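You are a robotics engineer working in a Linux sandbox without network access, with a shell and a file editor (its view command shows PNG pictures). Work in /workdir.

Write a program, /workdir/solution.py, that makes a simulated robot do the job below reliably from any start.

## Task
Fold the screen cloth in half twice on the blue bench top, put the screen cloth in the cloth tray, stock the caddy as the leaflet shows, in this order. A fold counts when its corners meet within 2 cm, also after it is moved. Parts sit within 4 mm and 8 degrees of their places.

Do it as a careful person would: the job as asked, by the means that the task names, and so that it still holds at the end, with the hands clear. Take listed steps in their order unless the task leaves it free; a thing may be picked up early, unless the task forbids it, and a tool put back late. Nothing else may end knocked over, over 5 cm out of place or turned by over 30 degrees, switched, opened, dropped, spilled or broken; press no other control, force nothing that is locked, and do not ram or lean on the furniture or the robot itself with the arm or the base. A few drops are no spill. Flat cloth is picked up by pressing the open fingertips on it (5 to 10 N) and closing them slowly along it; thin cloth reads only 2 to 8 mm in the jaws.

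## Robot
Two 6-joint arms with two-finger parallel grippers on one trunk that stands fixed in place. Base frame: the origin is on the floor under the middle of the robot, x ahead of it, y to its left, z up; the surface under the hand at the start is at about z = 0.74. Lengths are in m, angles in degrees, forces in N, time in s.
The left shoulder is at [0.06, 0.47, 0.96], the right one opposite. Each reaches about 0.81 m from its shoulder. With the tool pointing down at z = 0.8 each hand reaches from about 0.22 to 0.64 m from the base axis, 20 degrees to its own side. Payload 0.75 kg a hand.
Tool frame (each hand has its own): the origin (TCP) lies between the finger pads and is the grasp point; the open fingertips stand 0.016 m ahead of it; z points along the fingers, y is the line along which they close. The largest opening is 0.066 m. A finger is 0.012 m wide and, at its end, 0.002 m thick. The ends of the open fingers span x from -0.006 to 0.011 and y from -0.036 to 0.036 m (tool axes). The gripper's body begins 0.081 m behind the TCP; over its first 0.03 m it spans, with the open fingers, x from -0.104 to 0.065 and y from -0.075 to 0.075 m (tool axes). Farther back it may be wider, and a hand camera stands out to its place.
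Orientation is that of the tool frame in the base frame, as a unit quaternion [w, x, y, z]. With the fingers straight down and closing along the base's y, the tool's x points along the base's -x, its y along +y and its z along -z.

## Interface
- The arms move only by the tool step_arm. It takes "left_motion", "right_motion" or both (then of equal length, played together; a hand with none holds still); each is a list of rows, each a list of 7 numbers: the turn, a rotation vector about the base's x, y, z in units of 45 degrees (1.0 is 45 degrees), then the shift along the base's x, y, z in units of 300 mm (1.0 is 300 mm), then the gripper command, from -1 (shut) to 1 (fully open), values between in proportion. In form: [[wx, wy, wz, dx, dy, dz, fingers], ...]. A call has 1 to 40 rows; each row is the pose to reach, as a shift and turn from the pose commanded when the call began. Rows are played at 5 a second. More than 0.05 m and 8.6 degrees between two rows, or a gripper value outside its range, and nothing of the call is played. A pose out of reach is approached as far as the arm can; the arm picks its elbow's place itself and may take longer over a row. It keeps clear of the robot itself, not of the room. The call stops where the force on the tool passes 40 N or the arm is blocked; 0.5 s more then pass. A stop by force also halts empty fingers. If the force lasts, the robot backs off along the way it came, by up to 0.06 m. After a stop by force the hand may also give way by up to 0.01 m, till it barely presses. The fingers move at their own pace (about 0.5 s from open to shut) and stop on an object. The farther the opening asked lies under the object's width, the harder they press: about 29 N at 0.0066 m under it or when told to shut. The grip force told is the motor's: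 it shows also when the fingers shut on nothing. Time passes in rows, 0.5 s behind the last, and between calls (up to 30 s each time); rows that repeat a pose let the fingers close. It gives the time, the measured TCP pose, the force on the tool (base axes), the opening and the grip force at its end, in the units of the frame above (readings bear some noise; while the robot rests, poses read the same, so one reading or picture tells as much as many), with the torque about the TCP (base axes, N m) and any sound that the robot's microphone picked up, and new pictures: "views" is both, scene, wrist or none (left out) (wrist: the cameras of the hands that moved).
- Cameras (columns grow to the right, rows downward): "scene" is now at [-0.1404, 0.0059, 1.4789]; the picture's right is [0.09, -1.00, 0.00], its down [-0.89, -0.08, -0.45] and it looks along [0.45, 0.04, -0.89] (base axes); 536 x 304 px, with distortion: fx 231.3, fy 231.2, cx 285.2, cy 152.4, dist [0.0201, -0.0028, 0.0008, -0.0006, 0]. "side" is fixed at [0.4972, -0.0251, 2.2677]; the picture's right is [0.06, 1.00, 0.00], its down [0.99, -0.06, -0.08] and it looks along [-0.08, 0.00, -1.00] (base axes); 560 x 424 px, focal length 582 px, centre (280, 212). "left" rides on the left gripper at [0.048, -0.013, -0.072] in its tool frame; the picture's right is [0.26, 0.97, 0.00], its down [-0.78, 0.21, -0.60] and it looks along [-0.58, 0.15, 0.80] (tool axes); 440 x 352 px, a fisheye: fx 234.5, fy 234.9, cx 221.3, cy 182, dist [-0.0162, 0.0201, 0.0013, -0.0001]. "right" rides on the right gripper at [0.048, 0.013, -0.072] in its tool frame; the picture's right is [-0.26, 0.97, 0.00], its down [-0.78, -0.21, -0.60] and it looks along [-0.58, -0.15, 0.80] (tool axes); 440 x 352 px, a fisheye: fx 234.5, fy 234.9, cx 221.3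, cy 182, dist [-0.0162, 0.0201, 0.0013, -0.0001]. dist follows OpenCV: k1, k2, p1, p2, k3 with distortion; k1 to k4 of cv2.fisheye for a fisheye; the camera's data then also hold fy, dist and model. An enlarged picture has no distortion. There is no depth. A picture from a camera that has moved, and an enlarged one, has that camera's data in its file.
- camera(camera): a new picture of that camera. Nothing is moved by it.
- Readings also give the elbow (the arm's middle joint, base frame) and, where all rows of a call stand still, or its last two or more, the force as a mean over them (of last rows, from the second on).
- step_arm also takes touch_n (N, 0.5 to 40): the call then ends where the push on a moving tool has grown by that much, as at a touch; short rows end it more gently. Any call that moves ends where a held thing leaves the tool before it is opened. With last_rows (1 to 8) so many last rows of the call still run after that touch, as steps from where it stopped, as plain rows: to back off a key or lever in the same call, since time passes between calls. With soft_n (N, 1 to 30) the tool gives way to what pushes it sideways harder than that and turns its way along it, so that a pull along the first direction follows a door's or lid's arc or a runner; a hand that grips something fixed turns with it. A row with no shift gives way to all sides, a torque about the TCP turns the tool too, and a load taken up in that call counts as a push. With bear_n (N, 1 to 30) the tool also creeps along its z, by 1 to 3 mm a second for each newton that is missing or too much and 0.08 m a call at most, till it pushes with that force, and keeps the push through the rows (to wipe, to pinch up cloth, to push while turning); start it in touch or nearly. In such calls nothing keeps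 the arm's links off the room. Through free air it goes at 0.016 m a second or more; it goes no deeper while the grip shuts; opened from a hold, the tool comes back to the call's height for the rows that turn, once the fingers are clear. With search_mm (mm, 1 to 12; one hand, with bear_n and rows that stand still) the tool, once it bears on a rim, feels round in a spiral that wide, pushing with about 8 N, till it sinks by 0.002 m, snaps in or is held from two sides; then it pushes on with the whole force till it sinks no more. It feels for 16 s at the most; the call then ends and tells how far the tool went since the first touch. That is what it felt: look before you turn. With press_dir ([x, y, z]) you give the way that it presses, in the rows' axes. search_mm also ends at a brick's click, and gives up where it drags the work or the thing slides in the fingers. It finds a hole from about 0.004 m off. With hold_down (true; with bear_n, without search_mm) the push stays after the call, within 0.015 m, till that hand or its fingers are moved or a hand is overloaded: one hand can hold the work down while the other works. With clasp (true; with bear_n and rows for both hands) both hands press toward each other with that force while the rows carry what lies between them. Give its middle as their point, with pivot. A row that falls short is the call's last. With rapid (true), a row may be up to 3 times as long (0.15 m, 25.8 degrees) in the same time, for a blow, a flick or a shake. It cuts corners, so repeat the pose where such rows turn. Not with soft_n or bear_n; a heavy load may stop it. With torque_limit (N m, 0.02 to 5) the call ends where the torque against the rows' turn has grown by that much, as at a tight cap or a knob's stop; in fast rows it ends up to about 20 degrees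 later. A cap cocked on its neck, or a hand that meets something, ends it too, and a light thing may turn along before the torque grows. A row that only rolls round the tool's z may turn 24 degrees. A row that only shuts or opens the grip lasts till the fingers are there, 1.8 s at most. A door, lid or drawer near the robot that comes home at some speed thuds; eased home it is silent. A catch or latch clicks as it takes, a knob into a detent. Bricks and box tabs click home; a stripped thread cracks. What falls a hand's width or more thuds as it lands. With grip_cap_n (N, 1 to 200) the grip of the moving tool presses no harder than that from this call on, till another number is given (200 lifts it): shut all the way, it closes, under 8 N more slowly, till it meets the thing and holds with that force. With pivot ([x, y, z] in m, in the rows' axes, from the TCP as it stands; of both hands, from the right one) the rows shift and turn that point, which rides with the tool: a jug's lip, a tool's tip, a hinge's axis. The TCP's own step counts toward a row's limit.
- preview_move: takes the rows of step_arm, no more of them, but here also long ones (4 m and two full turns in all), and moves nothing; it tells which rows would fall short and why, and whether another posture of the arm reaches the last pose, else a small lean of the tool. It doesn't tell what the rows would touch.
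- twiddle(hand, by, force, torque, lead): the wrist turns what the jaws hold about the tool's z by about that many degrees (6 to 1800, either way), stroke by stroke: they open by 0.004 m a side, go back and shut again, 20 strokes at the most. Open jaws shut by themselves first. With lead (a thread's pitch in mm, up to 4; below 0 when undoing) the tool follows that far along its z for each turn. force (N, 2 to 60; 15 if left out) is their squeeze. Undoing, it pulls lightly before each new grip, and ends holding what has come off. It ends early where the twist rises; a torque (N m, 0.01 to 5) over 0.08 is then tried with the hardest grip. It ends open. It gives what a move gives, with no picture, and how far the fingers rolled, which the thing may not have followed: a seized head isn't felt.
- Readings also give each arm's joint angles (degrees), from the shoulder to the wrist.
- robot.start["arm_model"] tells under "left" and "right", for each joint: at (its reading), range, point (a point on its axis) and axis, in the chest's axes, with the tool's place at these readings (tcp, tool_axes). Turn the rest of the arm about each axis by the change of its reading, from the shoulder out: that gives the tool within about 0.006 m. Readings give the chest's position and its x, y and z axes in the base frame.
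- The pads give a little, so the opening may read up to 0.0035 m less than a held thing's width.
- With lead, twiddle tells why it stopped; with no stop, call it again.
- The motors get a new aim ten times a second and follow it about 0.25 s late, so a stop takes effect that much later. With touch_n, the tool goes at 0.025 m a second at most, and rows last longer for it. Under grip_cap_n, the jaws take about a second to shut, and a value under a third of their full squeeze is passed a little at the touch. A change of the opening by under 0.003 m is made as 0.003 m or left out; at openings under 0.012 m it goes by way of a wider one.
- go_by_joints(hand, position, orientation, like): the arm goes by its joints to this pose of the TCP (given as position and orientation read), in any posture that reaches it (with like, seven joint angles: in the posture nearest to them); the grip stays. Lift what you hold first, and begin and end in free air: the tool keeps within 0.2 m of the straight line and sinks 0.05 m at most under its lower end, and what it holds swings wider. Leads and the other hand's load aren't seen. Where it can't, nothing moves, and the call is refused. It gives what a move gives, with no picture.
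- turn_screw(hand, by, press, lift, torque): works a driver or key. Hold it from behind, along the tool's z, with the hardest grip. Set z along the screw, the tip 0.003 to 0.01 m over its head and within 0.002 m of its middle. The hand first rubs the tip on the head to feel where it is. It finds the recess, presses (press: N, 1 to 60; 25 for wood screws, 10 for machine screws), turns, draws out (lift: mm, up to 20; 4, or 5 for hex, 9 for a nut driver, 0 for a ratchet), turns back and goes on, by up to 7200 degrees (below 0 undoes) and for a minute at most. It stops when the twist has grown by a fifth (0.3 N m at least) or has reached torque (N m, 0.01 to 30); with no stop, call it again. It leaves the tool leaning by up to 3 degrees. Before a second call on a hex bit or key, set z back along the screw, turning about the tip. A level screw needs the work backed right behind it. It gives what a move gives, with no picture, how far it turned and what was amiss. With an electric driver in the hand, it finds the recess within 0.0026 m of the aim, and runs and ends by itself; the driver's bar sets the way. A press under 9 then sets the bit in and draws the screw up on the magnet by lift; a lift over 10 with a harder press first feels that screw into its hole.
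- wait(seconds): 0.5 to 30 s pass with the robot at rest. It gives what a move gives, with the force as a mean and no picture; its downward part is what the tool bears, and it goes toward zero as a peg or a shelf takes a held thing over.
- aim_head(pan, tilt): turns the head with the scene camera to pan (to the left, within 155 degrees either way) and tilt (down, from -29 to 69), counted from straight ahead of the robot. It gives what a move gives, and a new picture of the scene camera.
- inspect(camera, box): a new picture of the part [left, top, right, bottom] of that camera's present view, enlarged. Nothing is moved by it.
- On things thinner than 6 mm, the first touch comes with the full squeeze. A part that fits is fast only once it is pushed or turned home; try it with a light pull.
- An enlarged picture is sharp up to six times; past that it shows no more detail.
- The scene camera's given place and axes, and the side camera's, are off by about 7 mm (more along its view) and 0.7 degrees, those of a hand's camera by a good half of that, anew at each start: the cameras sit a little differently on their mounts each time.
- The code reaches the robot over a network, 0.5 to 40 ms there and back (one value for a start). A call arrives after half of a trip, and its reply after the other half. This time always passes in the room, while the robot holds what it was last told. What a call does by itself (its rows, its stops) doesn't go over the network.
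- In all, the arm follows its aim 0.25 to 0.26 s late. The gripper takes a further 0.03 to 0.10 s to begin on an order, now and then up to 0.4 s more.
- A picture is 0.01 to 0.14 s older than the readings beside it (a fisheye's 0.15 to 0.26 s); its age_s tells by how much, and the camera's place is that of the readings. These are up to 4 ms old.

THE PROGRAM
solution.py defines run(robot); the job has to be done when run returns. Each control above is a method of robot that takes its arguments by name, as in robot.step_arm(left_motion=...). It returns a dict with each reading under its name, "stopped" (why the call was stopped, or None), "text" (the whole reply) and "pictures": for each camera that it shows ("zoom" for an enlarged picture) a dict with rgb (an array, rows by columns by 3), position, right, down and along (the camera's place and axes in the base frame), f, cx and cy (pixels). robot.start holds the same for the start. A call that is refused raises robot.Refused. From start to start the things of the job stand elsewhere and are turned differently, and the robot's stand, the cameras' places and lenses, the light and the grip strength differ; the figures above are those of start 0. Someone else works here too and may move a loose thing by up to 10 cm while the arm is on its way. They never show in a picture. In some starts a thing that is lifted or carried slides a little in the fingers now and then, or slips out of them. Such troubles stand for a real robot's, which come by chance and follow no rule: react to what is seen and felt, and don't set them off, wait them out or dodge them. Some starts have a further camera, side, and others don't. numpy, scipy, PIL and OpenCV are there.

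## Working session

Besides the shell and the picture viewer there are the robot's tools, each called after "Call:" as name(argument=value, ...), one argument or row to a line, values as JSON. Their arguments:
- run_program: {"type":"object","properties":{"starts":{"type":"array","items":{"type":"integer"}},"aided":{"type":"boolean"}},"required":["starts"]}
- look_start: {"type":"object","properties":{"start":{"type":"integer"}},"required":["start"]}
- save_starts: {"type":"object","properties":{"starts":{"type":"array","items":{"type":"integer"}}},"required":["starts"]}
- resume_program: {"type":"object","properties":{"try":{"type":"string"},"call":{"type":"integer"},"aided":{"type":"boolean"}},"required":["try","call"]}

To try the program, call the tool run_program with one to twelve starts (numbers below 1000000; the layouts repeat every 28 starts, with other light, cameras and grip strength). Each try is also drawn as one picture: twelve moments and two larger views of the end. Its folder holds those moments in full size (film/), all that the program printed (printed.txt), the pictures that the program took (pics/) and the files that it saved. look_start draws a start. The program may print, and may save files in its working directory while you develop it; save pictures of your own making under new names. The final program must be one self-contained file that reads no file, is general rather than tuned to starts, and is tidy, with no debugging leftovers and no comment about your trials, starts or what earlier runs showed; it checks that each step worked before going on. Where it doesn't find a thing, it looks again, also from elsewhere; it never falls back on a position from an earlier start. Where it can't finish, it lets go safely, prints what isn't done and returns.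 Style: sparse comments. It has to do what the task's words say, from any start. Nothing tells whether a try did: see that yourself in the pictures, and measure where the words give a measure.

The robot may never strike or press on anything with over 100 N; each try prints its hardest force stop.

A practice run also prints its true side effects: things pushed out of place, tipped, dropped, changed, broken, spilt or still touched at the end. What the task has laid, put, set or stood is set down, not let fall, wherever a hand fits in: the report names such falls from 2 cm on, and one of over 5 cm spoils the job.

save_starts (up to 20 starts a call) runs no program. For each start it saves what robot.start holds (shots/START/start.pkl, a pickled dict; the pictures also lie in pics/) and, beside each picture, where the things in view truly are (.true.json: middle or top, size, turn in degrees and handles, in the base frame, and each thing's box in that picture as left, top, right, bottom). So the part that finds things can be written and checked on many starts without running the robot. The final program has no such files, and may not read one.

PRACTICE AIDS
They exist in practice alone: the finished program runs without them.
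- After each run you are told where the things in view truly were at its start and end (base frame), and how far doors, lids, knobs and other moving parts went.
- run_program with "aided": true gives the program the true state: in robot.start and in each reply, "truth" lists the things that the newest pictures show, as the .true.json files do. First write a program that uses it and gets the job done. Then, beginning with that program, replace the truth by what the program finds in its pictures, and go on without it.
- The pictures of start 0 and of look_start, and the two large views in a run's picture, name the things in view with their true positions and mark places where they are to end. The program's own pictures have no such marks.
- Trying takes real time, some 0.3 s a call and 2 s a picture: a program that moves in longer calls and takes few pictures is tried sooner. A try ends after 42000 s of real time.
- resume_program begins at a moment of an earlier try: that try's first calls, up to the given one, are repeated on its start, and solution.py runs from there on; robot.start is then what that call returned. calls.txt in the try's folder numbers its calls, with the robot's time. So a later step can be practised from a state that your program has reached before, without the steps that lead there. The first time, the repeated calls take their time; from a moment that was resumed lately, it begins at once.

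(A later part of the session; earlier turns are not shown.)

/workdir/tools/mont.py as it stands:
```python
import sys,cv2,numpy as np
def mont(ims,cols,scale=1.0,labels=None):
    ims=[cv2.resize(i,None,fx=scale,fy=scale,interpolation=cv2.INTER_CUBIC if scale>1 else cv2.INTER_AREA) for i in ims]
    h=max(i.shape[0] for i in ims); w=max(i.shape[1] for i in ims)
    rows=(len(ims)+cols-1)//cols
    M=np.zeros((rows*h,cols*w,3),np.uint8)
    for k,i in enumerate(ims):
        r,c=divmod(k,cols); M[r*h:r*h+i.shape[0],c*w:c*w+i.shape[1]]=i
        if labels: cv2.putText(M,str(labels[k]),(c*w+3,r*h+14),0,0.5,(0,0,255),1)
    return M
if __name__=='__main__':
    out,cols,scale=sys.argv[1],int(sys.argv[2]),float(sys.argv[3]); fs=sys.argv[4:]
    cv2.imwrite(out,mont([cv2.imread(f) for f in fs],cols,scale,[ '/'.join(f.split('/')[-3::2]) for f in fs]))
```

Call:
run_program(
  starts=[29,30,31,35,37,43,45,54,55,47,38,40],
  aided=true,
)

```text
start 29: the program ran to its end; ended at 135 s after 69 calls; force stops 0; side effects: none; picture: runs/024_start29/film.png
truly, at the start (base frame, m): screen cloth middle [0.454, 0.068, 0.741], its own corners [[0.282, 0.191, 0.741], [0.33, -0.103, 0.741], [0.624, -0.05, 0.742], [0.576, 0.234, 0.741]], 100% lying open; blue bench top top [0.585, 0.025, 0.74], turned -90.0 degrees; cloth tray inside top [0.435, 0.36, 0.744], turned -90.0 degrees; cleaning caddy middle [0.59, -0.249, 0.754], turned -90.0 degrees; solvent bottle middle [0.393, -0.485, 0.793], turned -72.0 degrees; screen spray middle [0.276, -0.143, 0.794], turned -8.0 degrees; finger cot tube middle [0.443, -0.179, 0.775], turned 6.0 degrees; air blower middle [0.414, -0.249, 0.794], turned -133.0 degrees; swab tube middle [0.472, -0.348, 0.783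], turned 159.0 degrees; lens brush middle [0.32, -0.318, 0.78], turned 58.0 degrees; inspection torch middle [0.305, -0.407, 0.782], turned 4.0 degrees; sticker tub middle [0.323, -0.252, 0.769], turned -159.0 degrees; cloth tray middle [0.435, 0.36, 0.752], turned -90.0 degrees; leaflet middle [0.777, -0.223, 0.873], turned -90.0 degrees
truly, at the end (base frame, m): screen cloth middle [0.434, 0.31, 0.754], its own corners [[0.483, 0.417, 0.745], [0.502, 0.209, 0.741], [0.507, 0.362, 0.747], [0.514, 0.413, 0.745]], 37% lying open; blue bench top top [0.585, 0.025, 0.74], turned -90.0 degrees; cloth tray inside top [0.435, 0.36, 0.744], turned -90.0 degrees; cleaning caddy middle [0.59, -0.249, 0.754], turned -90.0 degrees; solvent bottle middle [0.393, -0.485, 0.793], turned -72.0 degrees; screen spray middle [0.276, -0.143, 0.794], turned -8.0 degrees; finger cot tube middle [0.443, -0.179, 0.775], turned 6.0 degrees; air blower middle [0.414, -0.249, 0.794], turned -133.0 degrees; swab tube middle [0.472, -0.348, 0.783], turned 159.0 degrees; lens brush middle [0.32, -0.318, 0.78], turned 58.0 degrees; inspection torch middle [0.305, -0.407, 0.782], turned 4.0 degrees; sticker tub middle [0.323, -0.252, 0.769], turned -159.0 degrees; cloth tray middle [0.435, 0.36, 0.752], turned -90.0 degrees; red lead middle [0.392, -0.915, 0.742]
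f1 [0.0019, 0.0023] c3-c0 [-20. -40.] c2-c1 [ -5. -21.]
skew 28 c3-c0 [-20. -40.] c2-c1 [ -5. -22.]
skew 28 c3-c0 [-21. -40.] c2-c1 [ -6. -22.]
f2 0.0106 0.0106 (-20 -40 0) (-58 -28 2) (-208 -17 0) max 209 top 29
tray 0.003 0.0027 (-4 -31 4) (-55 -24 6) (-208 -19 0) max 209 top 43

start 30: the program ran to its end; ended at 140 s after 75 calls; force stops 0; side effects: none; picture: runs/024_start30/film.png
truly, at the start (base frame, m): screen cloth middle [0.481, -0.008, 0.741], its own corners [[0.313, 0.12, 0.741], [0.352, -0.175, 0.741], [0.647, -0.131, 0.742], [0.608, 0.155, 0.741]], 100% lying open; blue bench top top [0.585, -0.025, 0.74], turned -90.0 degrees; cloth tray inside top [0.435, 0.31, 0.744], turned -90.0 degrees; cleaning caddy middle [0.577, -0.279, 0.754], turned -90.0 degrees; solvent bottle middle [0.414, -0.362, 0.793], turned -158.0 degrees; screen spray middle [0.302, -0.279, 0.794], turned 130.0 degrees; finger cot tube middle [0.563, -0.492, 0.775], turned -1.0 degrees; air blower middle [0.291, -0.413, 0.794], turned 99.0 degrees; swab tube middle [0.467, -0.485, 0.783], turned -121.0 degrees; lens brush middle [0.429, -0.276, 0.78], turned -69.0 degrees; inspection torch middle [0.362, -0.579, 0.782], turned 43.0 degrees; sticker tub middle [0.374, -0.206, 0.769], turned -63.0 degrees; cloth tray middle [0.435, 0.31, 0.752], turned -90.0 degrees
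truly, at the end (base frame, m): screen cloth middle [0.437, 0.311, 0.752], its own corners [[0.5, 0.351, 0.745], [0.506, 0.375, 0.748], [0.52, 0.371, 0.746], [0.511, 0.366, 0.745]], 26% lying open; blue bench top top [0.585, -0.025, 0.74], turned -90.0 degrees; cloth tray inside top [0.435, 0.31, 0.744], turned -90.0 degrees; cleaning caddy middle [0.577, -0.279, 0.754], turned -90.0 degrees; solvent bottle middle [0.414, -0.362, 0.793], turned -158.0 degrees; screen spray middle [0.302, -0.279, 0.794], turned 130.0 degrees; finger cot tube middle [0.563, -0.492, 0.775], turned -1.0 degrees; air blower middle [0.291, -0.413, 0.794], turned 99.0 degrees; swab tube middle [0.467, -0.485, 0.783], turned -121.0 degrees; lens brush middle [0.429, -0.276, 0.78], turned -69.0 degrees; inspection torch middle [0.362, -0.579, 0.782], turned 43.0 degrees; sticker tub middle [0.374, -0.206, 0.769], turned -63.0 degrees
f1 [0.0024, 0.0024] c3-c0 [-5. -9.] c2-c1 [-1. -5.]
skew 13 c3-c0 [ 2. -9.] c2-c1 [ 4. -9.]
skew 6 c3-c0 [ 7. -6.] c2-c1 [ 10. -16.]
f2 0.0036 0.0034 (6 -4 1) (12 -2 3) (-5 4 5) max 18 top 39
tray 0.0081 0.0051 (15 -11 4) (20 -20 5) (24 -6 7) max 28 top 33

start 31: the program ran to its end; ended at 112 s after 59 calls; force stops 0; side effects: none; picture: runs/024_start31/film.png
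truly, at the start (base frame, m): screen cloth middle [0.457, 0.018, 0.741], its own corners [[0.303, 0.163, 0.741], [0.311, -0.135, 0.741], [0.61, -0.122, 0.742], [0.6, 0.167, 0.741]], 100% lying open; blue bench top top [0.585, -0.025, 0.74], turned -90.0 degrees; cloth tray inside top [0.435, 0.31, 0.744], turned -90.0 degrees; cleaning caddy middle [0.546, -0.325, 0.754], turned -91.0 degrees; solvent bottle middle [0.39, -0.497, 0.793], turned -140.0 degrees; screen spray middle [0.364, -0.224, 0.794], turned -172.0 degrees; finger cot tube middle [0.261, -0.328, 0.775], turned -76.0 degrees; air blower middle [0.297, -0.207, 0.794], turned 120.0 degrees; swab tube middle [0.43, -0.283, 0.783], turned -7.0 degrees; lens brush middle [0.446, -0.42, 0.78], turned -14.0 degrees; inspection torch middle [0.323, -0.293, 0.782], turned -31.0 degrees; sticker tub middle [0.348, -0.408, 0.769], turned 25.0 degrees; cloth tray middle [0.435, 0.31, 0.752], turned -90.0 degrees
truly, at the end (base frame, m): screen cloth middle [0.445, 0.301, 0.753], its own corners [[0.503, 0.374, 0.745], [0.485, 0.346, 0.754], [0.534, 0.335, 0.745], [0.506, 0.393, 0.745]], 26% lying open; blue bench top top [0.585, -0.025, 0.74], turned -90.0 degrees; cloth tray inside top [0.435, 0.31, 0.744], turned -90.0 degrees; cleaning caddy middle [0.546, -0.325, 0.754], turned -91.0 degrees; solvent bottle middle [0.39, -0.497, 0.793], turned -140.0 degrees; screen spray middle [0.364, -0.224, 0.794], turned -172.0 degrees; finger cot tube middle [0.261, -0.328, 0.775], turned -76.0 degrees; air blower middle [0.297, -0.207, 0.794], turned 120.0 degrees; swab tube middle [0.43, -0.283, 0.783], turned -7.0 degrees; lens brush middle [0.446, -0.42, 0.78], turned -14.0 degrees; inspection torch middle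 [0.323, -0.293, 0.782], turned -31.0 degrees; sticker tub middle [0.348, -0.408, 0.769], turned 25.0 degrees
f1 [0.0024, 0.0024] c3-c0 [  9. -11.] c2-c1 [ 12. -40.]
f2 0.0035 0.0035 (8 -10 0) (-51 -25 4) (-30 29 4) max 60 top 46
tray 0.0046 0.0044 (19 -3 4) (-39 -31 4) (-28 18 13) max 64 top 59

start 35: the program ran to its end; ended at 136 s after 69 calls; force stops 0; side effects: none; picture: runs/024_start35/film.png
truly, at the start (base frame, m): screen cloth middle [0.418, 0.014, 0.741], its own corners [[0.25, 0.142, 0.741], [0.289, -0.153, 0.741], [0.584, -0.109, 0.742], [0.545, 0.177, 0.741]], 100% lying open; blue bench top top [0.535, -0.025, 0.74], turned -90.0 degrees; cloth tray inside top [0.385, 0.31, 0.744], turned -90.0 degrees; cleaning caddy middle [0.491, -0.402, 0.754], turned -100.0 degrees; solvent bottle middle [0.251, -0.336, 0.793], turned -157.0 degrees; screen spray middle [0.341, -0.402, 0.794], turned 72.0 degrees; finger cot tube middle [0.331, -0.223, 0.775], turned -139.0 degrees; air blower middle [0.351, -0.326, 0.794], turned -103.0 degrees; swab tube middle [0.206, -0.4, 0.783], turned 161.0 degrees; lens brush middle [0.498, -0.223, 0.78], turned -71.0 degrees; inspection torch middle [0.243, -0.488, 0.782], turned -122.0 degrees; sticker tub middle [0.27, -0.187, 0.769], turned 3.0 degrees; cloth tray middle [0.385, 0.31, 0.752], turned -90.0 degrees
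truly, at the end (base frame, m): screen cloth middle [0.386, 0.298, 0.75], its own corners [[0.455, 0.364, 0.745], [0.456, 0.353, 0.758], [0.456, 0.36, 0.749], [0.456, 0.375, 0.745]], 26% lying open; blue bench top top [0.535, -0.025, 0.74], turned -90.0 degrees; cloth tray inside top [0.385, 0.31, 0.744], turned -90.0 degrees; cleaning caddy middle [0.491, -0.402, 0.754], turned -100.0 degrees; solvent bottle middle [0.251, -0.336, 0.793], turned -157.0 degrees; screen spray middle [0.341, -0.402, 0.794], turned 72.0 degrees; finger cot tube middle [0.331, -0.223, 0.775], turned -139.0 degrees; air blower middle [0.351, -0.326, 0.794], turned -103.0 degrees; swab tube middle [0.206, -0.4, 0.783], turned 161.0 degrees; lens brush middle [0.498, -0.223, 0.78], turned -71.0 degrees; inspection torch middle [0.243, -0.488, 0.782], turned -122.0 degrees; sticker tub middle [0.27, -0.187, 0.769], turned 3.0 degrees
f1 [0.0023, 0.0023] c3-c0 [-4. -6.] c2-c1 [-2. -2.]
skew 12 c3-c0 [ 3. -6.] c2-c1 [ 5. -8.]
skew 5 c3-c0 [ 4. -5.] c2-c1 [ 6. -7.]
f2 0.0031 0.0031 (1 -4 1) (-12 1 4) (-28 6 9) max 32 top 26
tray 0.0055 0.0051 (11 -1 4) (-4 -1 8) (-11 -1 17) max 26 top 31

start 37: the program ran to its end; ended at 142 s after 74 calls; force stops 0; side effects: none; picture: runs/024_start37/film.png
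truly, at the start (base frame, m): screen cloth middle [0.484, 0.059, 0.741], its own corners [[0.342, 0.216, 0.741], [0.327, -0.082, 0.741], [0.625, -0.092, 0.742], [0.638, 0.196, 0.741]], 100% lying open; blue bench top top [0.585, 0.025, 0.74], turned -90.0 degrees; cloth tray inside top [0.435, 0.36, 0.744], turned -90.0 degrees; cleaning caddy middle [0.507, -0.409, 0.754], turned -89.0 degrees; solvent bottle middle [0.352, -0.357, 0.793], turned -1.0 degrees; screen spray middle [0.339, -0.222, 0.794], turned 50.0 degrees; finger cot tube middle [0.291, -0.343, 0.775], turned -10.0 degrees; air blower middle [0.602, -0.226, 0.794], turned 103.0 degrees; swab tube middle [0.274, -0.485, 0.783], turned -42.0 degrees; lens brush middle [0.284, -0.113, 0.78], turned 97.0 degrees; inspection torch middle [0.351, -0.512, 0.782], turned 6.0 degrees; sticker tub middle [0.36, -0.142, 0.769], turned -89.0 degrees; leaflet middle [0.771, -0.227, 0.873], turned -97.0 degrees
truly, at the end (base frame, m): screen cloth middle [0.437, 0.352, 0.75], its own corners [[0.474, 0.426, 0.745], [0.5, 0.405, 0.758], [0.504, 0.433, 0.746], [0.518, 0.427, 0.745]], 29% lying open; blue bench top top [0.585, 0.025, 0.74], turned -90.0 degrees; cloth tray inside top [0.435, 0.36, 0.744], turned -90.0 degrees; cleaning caddy middle [0.507, -0.409, 0.754], turned -89.0 degrees; solvent bottle middle [0.352, -0.357, 0.793], turned -1.0 degrees; screen spray middle [0.339, -0.222, 0.794], turned 50.0 degrees; finger cot tube middle [0.291, -0.343, 0.775], turned -10.0 degrees; air blower middle [0.602, -0.226, 0.794], turned 103.0 degrees; swab tube middle [0.274, -0.485, 0.783], turned -42.0 degrees; lens brush middle [0.284, -0.113, 0.78], turned 97.0 degrees; inspection torch middle [0.351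, -0.512, 0.782], turned 6.0 degrees; sticker tub middle [0.36, -0.142, 0.769], turned -89.0 degrees; cloth tray middle [0.435, 0.36, 0.752], turned -90.0 degrees
f1 [0.0025, 0.0025] c3-c0 [-20. -43.] c2-c1 [-16.  -3.]
skew 28 c3-c0 [-13. -40.] c2-c1 [-12.  -6.]
skew 21 c3-c0 [-11. -39.] c2-c1 [ -5. -11.]
f2 0.0034 0.0032 (-11 -38 0) (-5 -18 0) (-30 -9 14) max 39 top 35
tray 0.005 0.005 (1 -44 4) (7 -30 5) (-21 -26 17) max 44 top 36

start 43: the program ran to its end; ended at 133 s after 69 calls; force stops 1, the hardest at 45 N; side effects: none; picture: runs/024_start43/film.png
truly, at the start (base frame, m): screen cloth middle [0.467, 0.057, 0.741], its own corners [[0.309, 0.198, 0.741], [0.325, -0.099, 0.741], [0.623, -0.078, 0.742], [0.606, 0.21, 0.741]], 100% lying open; blue bench top top [0.585, 0.025, 0.74], turned -90.0 degrees; cloth tray inside top [0.435, 0.36, 0.744], turned -90.0 degrees; cleaning caddy middle [0.585, -0.282, 0.754], turned -89.0 degrees; solvent bottle middle [0.546, -0.467, 0.793], turned 120.0 degrees; screen spray middle [0.347, -0.14, 0.794], turned -118.0 degrees; finger cot tube middle [0.433, -0.196, 0.775], turned -109.0 degrees; air blower middle [0.339, -0.456, 0.794], turned -77.0 degrees; swab tube middle [0.383, -0.323, 0.783], turned 75.0 degrees; lens brush middle [0.282, -0.281, 0.78], turned -89.0 degrees; inspection torch middle [0.331, -0.317, 0.782], turned 164.0 degrees; sticker tub middle [0.282, -0.205, 0.769], turned 43.0 degrees
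truly, at the end (base frame, m): screen cloth middle [0.442, 0.358, 0.75], its own corners [[0.542, 0.322, 0.767], [0.497, 0.426, 0.755], [0.508, 0.445, 0.753], [0.513, 0.444, 0.745]], 32% lying open; blue bench top top [0.585, 0.025, 0.74], turned -90.0 degrees; cloth tray inside top [0.435, 0.36, 0.744], turned -90.0 degrees; cleaning caddy middle [0.585, -0.282, 0.754], turned -89.0 degrees; solvent bottle middle [0.546, -0.467, 0.793], turned 120.0 degrees; screen spray middle [0.347, -0.14, 0.794], turned -118.0 degrees; finger cot tube middle [0.433, -0.196, 0.775], turned -109.0 degrees; air blower middle [0.339, -0.456, 0.794], turned -77.0 degrees; swab tube middle [0.383, -0.323, 0.783], turned 75.0 degrees; lens brush middle [0.282, -0.281, 0.78], turned -89.0 degrees; inspection torch middle [0.331, -0.317, 0.782], turned 164.0 degrees; sticker tub middle [0.282, -0.205, 0.769], turned 43.0 degrees; cloth tray middle [0.435, 0.36, 0.752], turned -90.0 degrees
f1 [0.0024, 0.0024] c3-c0 [-5. -6.] c2-c1 [-1. -7.]
skew 13 c3-c0 [ 3. -5.] c2-c1 [  6. -12.]
skew 5 c3-c0 [10. -3.] c2-c1 [ 13. -19.]
f2 0.0031 0.0031 (5 -2 1) (-13 8 3) (-32 22 15) max 47 top 32
tray 0.0037 0.0037 (122 29 4) (123 34 12) (104 45 14) max 128 top 31

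start 45: the program ran to its end; ended at 134 s after 69 calls; force stops 1, the hardest at 40 N; side effects: none; picture: runs/024_start45/film.png
truly, at the start (base frame, m): screen cloth middle [0.397, 0.068, 0.741], its own corners [[0.251, 0.221, 0.741], [0.243, -0.077, 0.741], [0.542, -0.08, 0.742], [0.548, 0.209, 0.741]], 100% lying open; blue bench top top [0.535, 0.025, 0.74], turned -90.0 degrees; cloth tray inside top [0.385, 0.36, 0.744], turned -90.0 degrees; cleaning caddy middle [0.518, -0.411, 0.754], turned -89.0 degrees; solvent bottle middle [0.387, -0.519, 0.793], turned 156.0 degrees; screen spray middle [0.293, -0.296, 0.794], turned 68.0 degrees; finger cot tube middle [0.39, -0.396, 0.775], turned -9.0 degrees; air blower middle [0.233, -0.199, 0.794], turned 111.0 degrees; swab tube middle [0.442, -0.143, 0.783], turned 63.0 degrees; lens brush middle [0.293, -0.406, 0.78], turned -78.0 degrees; inspection torch middle [0.352, -0.225, 0.782], turned -46.0 degrees; sticker tub middle [0.233, -0.339, 0.769], turned -1.0 degrees; cloth tray middle [0.385, 0.36, 0.752], turned -90.0 degrees
truly, at the end (base frame, m): screen cloth middle [0.387, 0.35, 0.753], its own corners [[0.447, 0.432, 0.745], [0.47, 0.245, 0.769], [0.435, 0.45, 0.754], [0.457, 0.444, 0.745]], 32% lying open; blue bench top top [0.535, 0.025, 0.74], turned -90.0 degrees; cloth tray inside top [0.385, 0.36, 0.744], turned -90.0 degrees; cleaning caddy middle [0.518, -0.411, 0.754], turned -89.0 degrees; solvent bottle middle [0.387, -0.519, 0.793], turned 156.0 degrees; screen spray middle [0.293, -0.296, 0.794], turned 68.0 degrees; finger cot tube middle [0.39, -0.396, 0.775], turned -9.0 degrees; air blower middle [0.233, -0.199, 0.794], turned 111.0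 degrees; swab tube middle [0.442, -0.143, 0.783], turned 63.0 degrees; lens brush middle [0.293, -0.406, 0.78], turned -78.0 degrees; inspection torch middle [0.352, -0.225, 0.782], turned -46.0 degrees; sticker tub middle [0.233, -0.339, 0.769], turned -1.0 degrees; cloth tray middle [0.385, 0.36, 0.752], turned -90.0 degrees; red lead middle [0.342, -0.915, 0.742]
f1 [0.0022, 0.0022] c3-c0 [ -6. -11.] c2-c1 [-2. -5.]
skew 14 c3-c0 [ -2. -12.] c2-c1 [-0. -6.]
skew 10 c3-c0 [ -0. -12.] c2-c1 [ 1. -7.]
f2 0.0022 0.0022 (1 -11 1) (-6 21 3) (-197 -29 2) max 199 top 36
tray 0.0033 0.0033 (12 -10 4) (18 12 13) (-187 -23 28) max 209 top 43

start 54: the program ran to its end; ended at 135 s after 71 calls; force stops 0; side effects: none; picture: runs/024_start54/film.png
truly, at the start (base frame, m): screen cloth middle [0.482, 0.06, 0.741], its own corners [[0.323, 0.198, 0.741], [0.343, -0.098, 0.741], [0.64, -0.073, 0.742], [0.619, 0.214, 0.741]], 100% lying open; blue bench top top [0.635, 0.025, 0.74], turned -90.0 degrees; cloth tray inside top [0.485, 0.36, 0.744], turned -90.0 degrees; cleaning caddy middle [0.604, -0.38, 0.754], turned 75.0 degrees; solvent bottle middle [0.412, -0.305, 0.793], turned 83.0 degrees; screen spray middle [0.472, -0.381, 0.794], turned 127.0 degrees; finger cot tube middle [0.458, -0.194, 0.775], turned 31.0 degrees; air blower middle [0.422, -0.475, 0.794], turned -167.0 degrees; swab tube middle [0.301, -0.421, 0.783], turned -62.0 degrees; lens brush middle [0.645, -0.109, 0.78], turned 153.0 degrees; inspection torch middle [0.476, -0.254, 0.782], turned -149.0 degrees; sticker tub middle [0.372, -0.154, 0.769], turned 71.0 degrees; cloth tray middle [0.485, 0.36, 0.752], turned -90.0 degrees
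truly, at the end (base frame, m): screen cloth middle [0.479, 0.348, 0.75], its own corners [[0.539, 0.416, 0.745], [0.538, 0.392, 0.756], [0.552, 0.417, 0.759], [0.532, 0.395, 0.745]], 28% lying open; blue bench top top [0.635, 0.025, 0.74], turned -90.0 degrees; cloth tray inside top [0.485, 0.36, 0.744], turned -90.0 degrees; cleaning caddy middle [0.604, -0.38, 0.754], turned 75.0 degrees; solvent bottle middle [0.412, -0.305, 0.793], turned 83.0 degrees; screen spray middle [0.472, -0.381, 0.794], turned 127.0 degrees; finger cot tube middle [0.458, -0.194, 0.775], turned 31.0 degrees; air blower middle [0.422, -0.475, 0.794], turned -167.0 degrees; swab tube middle [0.301, -0.421, 0.783], turned -62.0 degrees; lens brush middle [0.645, -0.109, 0.78], turned 153.0 degrees; inspection torch middle [0.476, -0.254, 0.782], turned -149.0 degrees; sticker tub middle [0.372, -0.154, 0.769], turned 71.0 degrees
f1 [0.0023, 0.0026] c3-c0 [-10. -35.] c2-c1 [ -9. -18.]
skew 18 c3-c0 [ -9. -36.] c2-c1 [ -6. -19.]
skew 17 c3-c0 [ -7. -35.] c2-c1 [ -5. -17.]
f2 0.0083 0.003 (-9 -33 0) (-9 0 3) (-38 12 7) max 54 top 29
tray 0.0046 0.0046 (-21 7 4) (1 -13 18) (-24 1 15) max 33 top 30

start 55: the program ran to its end; ended at 139 s after 77 calls; force stops 1, the hardest at 44 N; side effects: none; picture: runs/024_start55/film.png
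truly, at the start (base frame, m): screen cloth middle [0.394, 0.067, 0.741], its own corners [[0.219, 0.186, 0.741], [0.274, -0.107, 0.741], [0.567, -0.047, 0.742], [0.512, 0.236, 0.741]], 100% lying open; blue bench top top [0.535, 0.025, 0.74], turned -90.0 degrees; cloth tray inside top [0.385, 0.36, 0.744], turned -90.0 degrees; cleaning caddy middle [0.486, -0.272, 0.754], turned -84.0 degrees; solvent bottle middle [0.353, -0.366, 0.793], turned -72.0 degrees; screen spray middle [0.224, -0.494, 0.794], turned -83.0 degrees; finger cot tube middle [0.303, -0.444, 0.775], turned 75.0 degrees; air blower middle [0.4, -0.517, 0.794], turned 96.0 degrees; swab tube middle [0.355, -0.255, 0.783], turned -151.0 degrees; lens brush middle [0.351, -0.315, 0.78], turned 90.0 degrees; inspection torch middle [0.328, -0.171, 0.782], turned 86.0 degrees; sticker tub middle [0.22, -0.246, 0.769], turned -54.0 degrees; leaflet middle [0.713, -0.184, 0.873], turned -84.0 degrees; cloth tray middle [0.385, 0.36, 0.752], turned -90.0 degrees
truly, at the end (base frame, m): screen cloth middle [0.397, 0.373, 0.749], its own corners [[0.447, 0.454, 0.745], [0.458, 0.429, 0.751], [0.465, 0.444, 0.747], [0.48, 0.449, 0.745]], 29% lying open; blue bench top top [0.535, 0.025, 0.74], turned -90.0 degrees; cloth tray inside top [0.385, 0.36, 0.744], turned -90.0 degrees; cleaning caddy middle [0.486, -0.272, 0.754], turned -84.0 degrees; solvent bottle middle [0.353, -0.366, 0.793], turned -72.0 degrees; screen spray middle [0.224, -0.494, 0.794], turned -83.0 degrees; finger cot tube middle [0.303, -0.444, 0.775], turned 75.0 degrees; air blower middle [0.4, -0.517, 0.794], turned 96.0 degrees; swab tube middle [0.355, -0.255, 0.783], turned -151.0 degrees; lens brush middle [0.351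, -0.315, 0.78], turned 90.0 degrees; inspection torch middle [0.328, -0.171, 0.782], turned 86.0 degrees; sticker tub middle [0.22, -0.246, 0.769], turned -54.0 degrees; cloth tray middle [0.385, 0.36, 0.752], turned -90.0 degrees; red lead middle [0.342, -0.915, 0.742]
f1 [0.0025, 0.0025] c3-c0 [-18. -34.] c2-c1 [ -9. -10.]
skew 26 c3-c0 [-11. -32.] c2-c1 [ -7. -11.]
skew 19 c3-c0 [ -9. -33.] c2-c1 [ -3. -13.]
f2 0.0032 0.0032 (-10 -31 0) (-16 -15 2) (-39 -7 8) max 40 top 21
tray 0.0076 0.0072 (-5 -33 4) (-10 -18 6) (-25 -11 10) max 33 top 24

start 47: the program ran to its end; ended at 109 s after 58 calls; force stops 0; side effects: none; picture: runs/024_start47/film.png
truly, at the start (base frame, m): screen cloth middle [0.407, 0.12, 0.741], its own corners [[0.243, 0.253, 0.741], [0.273, -0.043, 0.741], [0.57, -0.008, 0.742], [0.539, 0.279, 0.741]], 100% lying open; blue bench top top [0.585, 0.075, 0.74], turned -90.0 degrees; cloth tray inside top [0.435, 0.41, 0.744], turned -90.0 degrees; cleaning caddy middle [0.554, -0.308, 0.754], turned -65.0 degrees; solvent bottle middle [0.398, -0.307, 0.793], turned 50.0 degrees; screen spray middle [0.264, -0.337, 0.794], turned -171.0 degrees; finger cot tube middle [0.329, -0.388, 0.775], turned 166.0 degrees; air blower middle [0.293, -0.264, 0.794], turned 148.0 degrees; swab tube middle [0.291, -0.1, 0.783], turned -156.0 degrees; lens brush middle [0.447, -0.135, 0.78], turned -152.0 degrees; inspection torch middle [0.368, -0.442, 0.782], turned 43.0 degrees; sticker tub middle [0.385, -0.114, 0.769], turned -142.0 degrees; cloth tray middle [0.435, 0.41, 0.752], turned -90.0 degrees
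truly, at the end (base frame, m): screen cloth middle [0.441, 0.388, 0.749], its own corners [[0.495, 0.462, 0.745], [0.479, 0.428, 0.772], [0.532, 0.446, 0.745], [0.498, 0.485, 0.745]], 30% lying open; blue bench top top [0.585, 0.075, 0.74], turned -90.0 degrees; cloth tray inside top [0.435, 0.41, 0.744], turned -90.0 degrees; cleaning caddy middle [0.554, -0.308, 0.754], turned -65.0 degrees; solvent bottle middle [0.398, -0.307, 0.793], turned 50.0 degrees; screen spray middle [0.264, -0.337, 0.794], turned -171.0 degrees; finger cot tube middle [0.329, -0.388, 0.775], turned 166.0 degrees; air blower middle [0.293, -0.264, 0.794], turned 148.0 degrees; swab tube middle [0.291, -0.1, 0.783], turned -156.0 degrees; lens brush middle [0.447, -0.135, 0.78], turned -152.0 degrees; inspection torch middle [0.368, -0.442, 0.782], turned 43.0 degrees; sticker tub middle [0.385, -0.114, 0.769], turned -142.0 degrees; cloth tray middle [0.435, 0.41, 0.752], turned -90.0 degrees; red lead middle [0.392, -0.865, 0.742]; red power plug middle [0.54, -0.83, 0.745], turned -90.0 degrees
f1 [0.0024, 0.0027] c3-c0 [13. -5.] c2-c1 [  8. -57.]
f2 0.0076 0.0032 (12 -5 0) (-27 -25 0) (-38 34 22) max 67 top 30
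tray 0.0035 0.0035 (23 -3 4) (-16 -37 4) (-34 16 31) max 66 top 32

start 38: the program ran to its end; ended at 113 s after 55 calls; force stops 0; side effects: none; picture: runs/024_start38/film.png
truly, at the start (base frame, m): screen cloth middle [0.427, 0.119, 0.741], its own corners [[0.254, 0.241, 0.741], [0.304, -0.053, 0.741], [0.598, 0.002, 0.742], [0.547, 0.286, 0.741]], 100% lying open; blue bench top top [0.585, 0.075, 0.74], turned -90.0 degrees; cloth tray inside top [0.435, 0.41, 0.744], turned -90.0 degrees; cleaning caddy middle [0.546, -0.3, 0.754], turned 111.0 degrees; solvent bottle middle [0.306, -0.212, 0.793], turned 126.0 degrees; screen spray middle [0.442, -0.128, 0.794], turned 157.0 degrees; finger cot tube middle [0.386, -0.201, 0.775], turned 99.0 degrees; air blower middle [0.305, -0.397, 0.794], turned 1.0 degrees; swab tube middle [0.361, -0.3, 0.783], turned -80.0 degrees; lens brush middle [0.324, -0.114, 0.78], turned -101.0 degrees; inspection torch middle [0.319, -0.469, 0.782], turned -78.0 degrees; sticker tub middle [0.269, -0.044, 0.769], turned -130.0 degrees
truly, at the end (base frame, m): screen cloth middle [0.45, 0.393, 0.752], its own corners [[0.511, 0.464, 0.745], [0.503, 0.468, 0.757], [0.509, 0.47, 0.747], [0.492, 0.477, 0.748]], 25% lying open; blue bench top top [0.585, 0.075, 0.74], turned -90.0 degrees; cloth tray inside top [0.435, 0.41, 0.744], turned -90.0 degrees; cleaning caddy middle [0.546, -0.3, 0.754], turned 111.0 degrees; solvent bottle middle [0.306, -0.212, 0.793], turned 126.0 degrees; screen spray middle [0.442, -0.128, 0.794], turned 157.0 degrees; finger cot tube middle [0.386, -0.201, 0.775], turned 99.0 degrees; air blower middle [0.305, -0.397, 0.794], turned 1.0 degrees; swab tube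 middle [0.361, -0.3, 0.783], turned -80.0 degrees; lens brush middle [0.324, -0.114, 0.78], turned -101.0 degrees; inspection torch middle [0.319, -0.469, 0.782], turned -78.0 degrees; sticker tub middle [0.269, -0.044, 0.769], turned -130.0 degrees; cloth tray middle [0.435, 0.41, 0.752], turned -90.0 degrees; red lead middle [0.392, -0.865, 0.742]
f1 [0.0023, 0.0023] c3-c0 [ 9. 28.] c2-c1 [11. -8.]
f2 0.0085 0.0038 (7 25 1) (-4 14 7) (-12 23 15) max 30 top 25
tray 0.0036 0.0034 (13 19 7) (6 2 6) (4 8 16) max 23 top 36

start 40: the program crashed; ended at 12 s after 9 calls; force stops 0; side effects: none; picture: runs/024_start40/film.png
truly, at the start (base frame, m): screen cloth middle [0.349, 0.152, 0.741], its own corners [[0.192, 0.293, 0.741], [0.207, -0.004, 0.741], [0.505, 0.016, 0.742], [0.488, 0.304, 0.741]], 100% lying open; blue bench top top [0.535, 0.125, 0.74], turned -90.0 degrees; cloth tray inside top [0.385, 0.46, 0.744], turned -90.0 degrees; cleaning caddy middle [0.508, -0.132, 0.754], turned -95.0 degrees; solvent bottle middle [0.233, -0.319, 0.793], turned -108.0 degrees; screen spray middle [0.429, -0.371, 0.794], turned -19.0 degrees; finger cot tube middle [0.327, -0.307, 0.775], turned -68.0 degrees; air blower middle [0.236, -0.238, 0.794], turned 32.0 degrees; swab tube middle [0.372, -0.219, 0.783], turned -176.0 degrees; lens brush middle [0.336, -0.16, 0.78], turned -105.0 degrees; inspection torch middle [0.222, -0.15, 0.782], turned -155.0 degrees; sticker tub middle [0.344, -0.044, 0.769], turned -70.0 degrees; leaflet middle [0.711, -0.136, 0.873], turned -91.0 degrees; cloth tray middle [0.385, 0.46, 0.752], turned -90.0 degrees
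truly, at the end (base frame, m): screen cloth middle [0.349, 0.152, 0.741], its own corners [[0.192, 0.293, 0.741], [0.207, -0.004, 0.741], [0.505, 0.016, 0.742], [0.488, 0.304, 0.741]], 100% lying open; blue bench top top [0.535, 0.125, 0.74], turned -90.0 degrees; cloth tray inside top [0.385, 0.46, 0.744], turned -90.0 degrees; cleaning caddy middle [0.508, -0.132, 0.754], turned -95.0 degrees; solvent bottle middle [0.233, -0.319, 0.793], turned -108.0 degrees; screen spray middle [0.429, -0.371, 0.794], turned -19.0 degrees; finger cot tube middle [0.327, -0.307, 0.775], turned -68.0 degrees; air blower middle [0.236, -0.238, 0.794], turned 32.0 degrees; swab tube middle [0.372, -0.219, 0.783], turned -176.0 degrees; lens brush middle [0.336, -0.16, 0.78], turned -105.0 degrees; inspection torch middle [0.222, -0.15, 0.782], turned -155.0 degrees; sticker tub middle [0.344, -0.044, 0.769], turned -70.0 degrees; cloth tray middle [0.385, 0.46, 0.752], turned -90.0 degrees
Traceback (most recent call last):
  File "solution.py", line 854, in run
    scene,C=prepare(rig); D=(C-tc(rig)[:,:2]).mean(0); S,edge=true_solids(rig.robot.T,D); keep(rig,'a',scene,D=D)
            ~~~~~~~^^^^^
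  File "solution.py", line 834, in prepare
    log('corner err',np.array([C[norm(C-t).argmin()]-t for t in T]).ravel()*1000)
                                      ~^~
TypeError: unsupported operand type(s) for -: 'NoneType' and 'float'
```

```bash
cd /workdir; python tools/mont.py v/m.png 4 0.75 $(for s in 29 30 31 35 37 43 45 54 55 47 38; do echo runs/024_start$s/s_c.png; done) ; for s in 29 31 47; do grep -v '^R' runs/024_start$s/log.txt | head -22 | cut -c1-150; echo; done
```

```text
left False
left True
right True
right True
corner err [ 1.0591  0.4409 -0.318   0.4192 -0.4359 -1.5048  0.278  -1.3197]
  step left -10.2 got 24.0 roll 0.2 [-1.4, 1.7, 21.9]
  step right -4.4 got 19.3 roll 0.3 [12.0, 11.0, 13.7]
STOP call 16 stopped in row 3 (left hand): the held thing left the tool; the commanded pose is now the measured one
  step left -9.5 got 24.4 roll 1.0 [-3.0, 3.1, 6.0]
  step right -6.5 got 20.2 roll -0.3 [-18.5, -18.0, 3.3]
  step left -10.4 got 24.0 roll 1.0 [-14.0, 10.6, 21.3]
  step right -5.8 got 19.6 roll -0.4 [-11.5, -11.0, 8.5]
  step right -4.5 got 19.7 roll -0.6 [-13.2, -12.8, 11.6]
  step left -15.0 got 23.7 roll -2.7 [-9.1, 5.3, 10.2]
  step left -5.0 got 23.4 roll -2.8 [-11.6, 8.3, 15.2]
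  step left -14.9 got 23.6 roll -2.6 [-9.4, 7.0, 11.9]
  step left -14.5 got 26.2 roll 1.7 [-5.2, 9.4, 14.9]
  step left -15.0 got 25.2 roll -4.0 [-10.0, 6.1, 19.4]

left True
left True
right True
right True
corner err [-3.6743 -2.7873 -2.8371 -2.7656 -4.9761 -2.1887 -5.8329 -3.8609]
  step left -11.3 got 15.3 roll -0.3 [5.2, -4.0, 14.6]
  step right -3.5 got 17.2 roll 0.5 [7.5, 7.6, 14.2]
  step left -1.0 got 15.3 roll -0.1 [6.1, -5.3, 13.9]
STOP call 17 stopped in row 5 (left hand): the held thing left the tool; the commanded pose is now the measured one
  step left -3.0 got 15.8 roll 0.4 [1.6, -1.6, 3.8]
  step right -3.3 got 17.2 roll 0.2 [11.2, 9.8, 6.0]
  step left -3.0 got 15.8 roll 0.3 [-10.8, 9.2, 5.5]
  step right -3.2 got 17.2 roll -0.0 [3.3, 2.4, 6.4]
  step left -3.0 got 15.7 roll 0.4 [-6.6, 6.1, 9.0]
  step right -3.2 got 17.3 roll -0.4 [3.8, 2.8, 9.4]
  step left -1.9 got 15.6 roll 0.4 [-14.2, 12.2, 11.1]
  step right -1.9 got 17.4 roll -0.6 [6.3, 5.8, 11.6]
  step left -6.7 got 17.6 roll 2.4 [2.1, -6.8, 2.9]
  step left -3.0 got 16.9 roll 2.4 [0.7, -2.6, 6.0]
  step left -1.9 got 16.8 roll 2.3 [-2.4, 6.0, 9.0]
  step left -15.0 got 18.0 roll -4.0 [-0.8, -0.7, 10.1]
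  step left -1.0 got 17.9 roll -4.0 [-1.8, 1.2, 13.8]

left True
left True
right True
right True
corner err [ 0.7844  1.0148 -0.7712  1.7269 -3.4089  0.3529 -1.4737 -1.4729]
  step left -13.8 got 16.6 roll 0.1 [3.5, -1.6, 13.0]
  step right -4.6 got 18.2 roll -0.0 [10.4, 10.3, 12.9]
  step left -1.0 got 16.6 roll 0.1 [0.3, -1.2, 15.4]
STOP call 17 stopped in row 2 (left hand): the held thing left the tool; the commanded pose is now the measured one
  step left -3.0 got 17.1 roll 0.4 [1.1, -1.5, 6.3]
  step right -4.2 got 21.8 roll -0.5 [-5.8, -7.6, 4.0]
  step left -3.1 got 17.0 roll 0.4 [-4.9, 3.2, 9.1]
  step right -7.4 got 18.5 roll -0.6 [-5.2, -7.5, 6.3]
  step left -1.9 got 17.0 roll 0.4 [-8.4, 6.9, 10.5]
  step right -4.1 got 18.7 roll -0.7 [-14.6, -19.3, 10.2]
  step left -1.0 got 16.8 roll 0.4 [-10.6, 8.7, 12.6]
  step right -2.3 got 18.6 roll -0.6 [-15.4, -19.2, 12.1]
  step left -12.1 got 17.8 roll 2.1 [-1.7, 2.9, 4.7]
  step left -2.9 got 16.5 roll 2.1 [-4.6, 6.2, 9.0]
  step left -14.3 got 18.0 roll -3.7 [-9.2, 5.9, 13.5]
  step left -1.0 got 18.2 roll -4.3 [-8.6, 4.3, 17.5]
```

View /workdir/v/m.png

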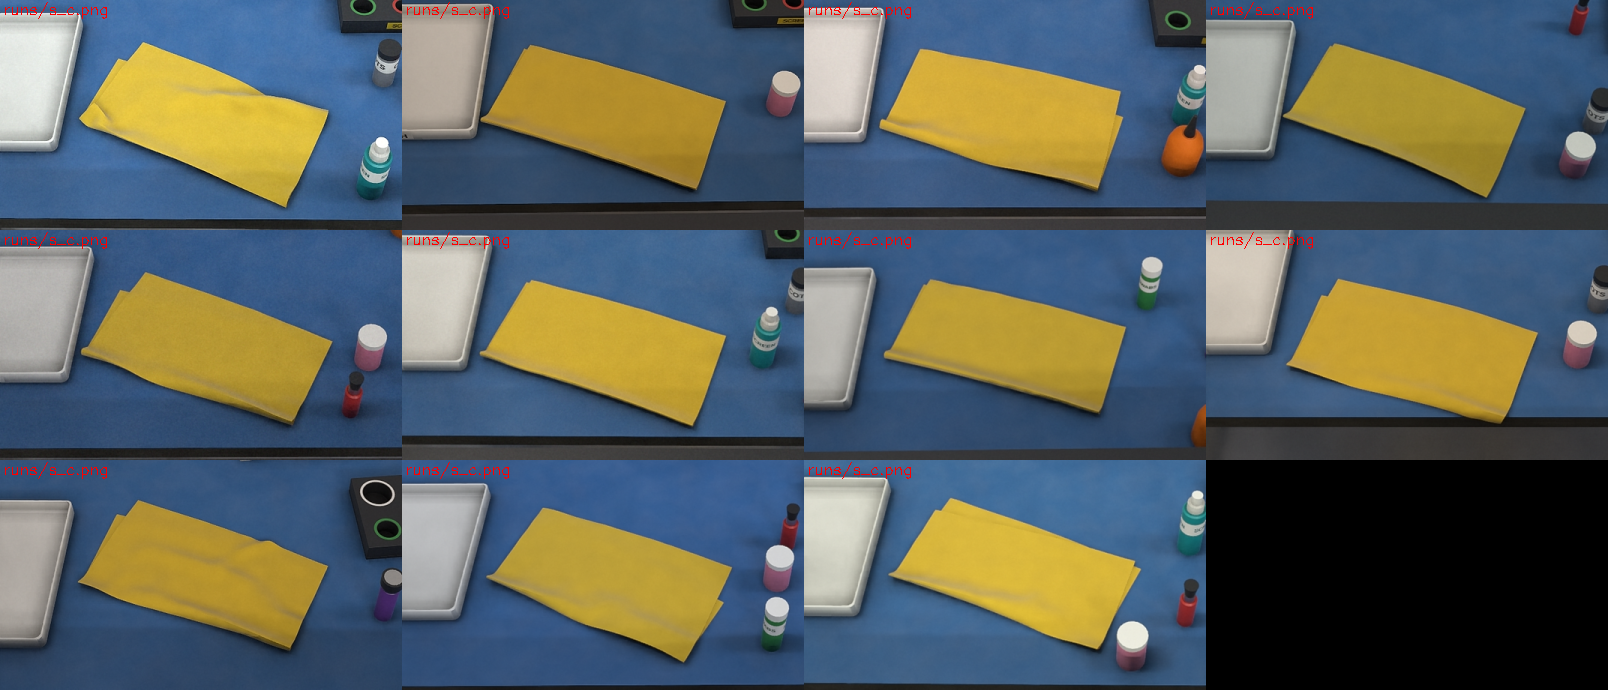

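```bash
cd /workdir; for s in 29 30 31 35 37 43 45 54 55 47 38; do echo $s $(grep f1 runs/024_start$s/printed.txt | cut -c20-) '|' $(grep -B100 -m1 "^R" runs/024_start$s/log.txt | grep -E 'STOP' | cut -c1-48) '|' $(grep -B100 -m1 "^R" runs/024_start$s/log.txt | grep -m2 step | awk '{print $2,$5,$7,$NF}'); done; echo; for s in $(ls -d runs/023_*); do echo $(head -2 $s/printed.txt | tail -1) '|' $(grep -B100 -m1 "^lift" $s/log.txt | grep -E 'STOP' | cut -c1-48); done; sed -n 12,22p runs/024_start31/calls.txt | cut -c1-330
```

```text
29 c3-c0 [-20. -40.] c2-c1 [ -5. -21.] | STOP call 16 stopped in row 3 (left hand): the h | left 24.0 0.2 21.9] right 19.3 0.3 13.7]
30 c3-c0 [-5. -9.] c2-c1 [-1. -5.] | STOP call 17 stopped in row 3 (right hand): the | left 17.9 -0.1 6.2] right 19.3 -0.0 9.5]
31 c3-c0 [ 9. -11.] c2-c1 [ 12. -40.] | STOP call 17 stopped in row 5 (left hand): the h | left 15.3 -0.3 14.6] right 17.2 0.5 14.2]
35 c3-c0 [-4. -6.] c2-c1 [-2. -2.] | | left 18.4 0.2 11.1] right 18.7 0.0 9.9]
37 c3-c0 [-20. -43.] c2-c1 [-16. -3.] | | left 16.6 -0.5 10.8] right 19.1 -0.5 3.6]
43 c3-c0 [-5. -6.] c2-c1 [-1. -7.] | | left 18.5 -0.2 12.2] right 16.6 0.2 11.9]
45 c3-c0 [ -6. -11.] c2-c1 [-2. -5.] | | left 18.0 0.0 12.5] right 16.9 0.0 7.9]
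54 c3-c0 [-10. -35.] c2-c1 [ -9. -18.] | | left 16.3 -0.0 7.9] right 16.4 0.4 10.2]
55 c3-c0 [-18. -34.] c2-c1 [ -9. -10.] | STOP call 17 stopped in row 1 (left hand): the h | left 19.2 0.3 11.9] right 16.0 0.6 12.3]
47 c3-c0 [13. -5.] c2-c1 [ 8. -57.] | STOP call 17 stopped in row 2 (left hand): the h | left 16.6 0.1 13.0] right 18.2 -0.0 12.9]
38 c3-c0 [ 9. 28.] c2-c1 [11. -8.] | | left 15.9 0.1 12.1] right 20.3 0.0 10.1]

c3-c0 (-0 -4) c2-c1 (2 -6) len 299 297 |
c3-c0 (-2 -10) c2-c1 (0 -9) len 299 296 | STOP call 15 stopped in row 3 (right hand): the
c3-c0 (-2 -4) c2-c1 (-1 -3) len 298 298 | STOP call 15 stopped in row 2 (right hand): the
c3-c0 (-2 -3) c2-c1 (-0 -4) len 299 297 | STOP call 14 stopped in row 1 (right hand): the
c3-c0 (3 -2) c2-c1 (6 -20) len 299 297 |
c3-c0 (-5 -9) c2-c1 (-1 -3) len 299 295 |
c3-c0 (-4 -6) c2-c1 (-2 -1) len 299 297 |
c3-c0 (-3 -9) c2-c1 (-0 -8) len 299 296 | STOP call 14 stopped in row 2 (right hand): the
c3-c0 (-3 -5) c2-c1 (-1 0) len 299 297 |
c3-c0 (-5 -9) c2-c1 (-1 0) len 299 296 | STOP call 14 stopped in row 2 (left hand): the h
c3-c0 (-3 -4) c2-c1 (-2 -1) len 299 297 |
c3-c0 (-6 -7) c2-c1 (-2 -1) len 299 295 |
12 22.6 s step_arm
13 24.1 s step_arm
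14 25.4 s step_arm
15 26.1 s step_arm
16 26.9 s step_arm
17 29.9 s step_arm
18 30.6 s step_arm
19 31.4 s step_arm
20 32.1 s step_arm
21 32.9 s step_arm
22 34.0 s step_arm
```

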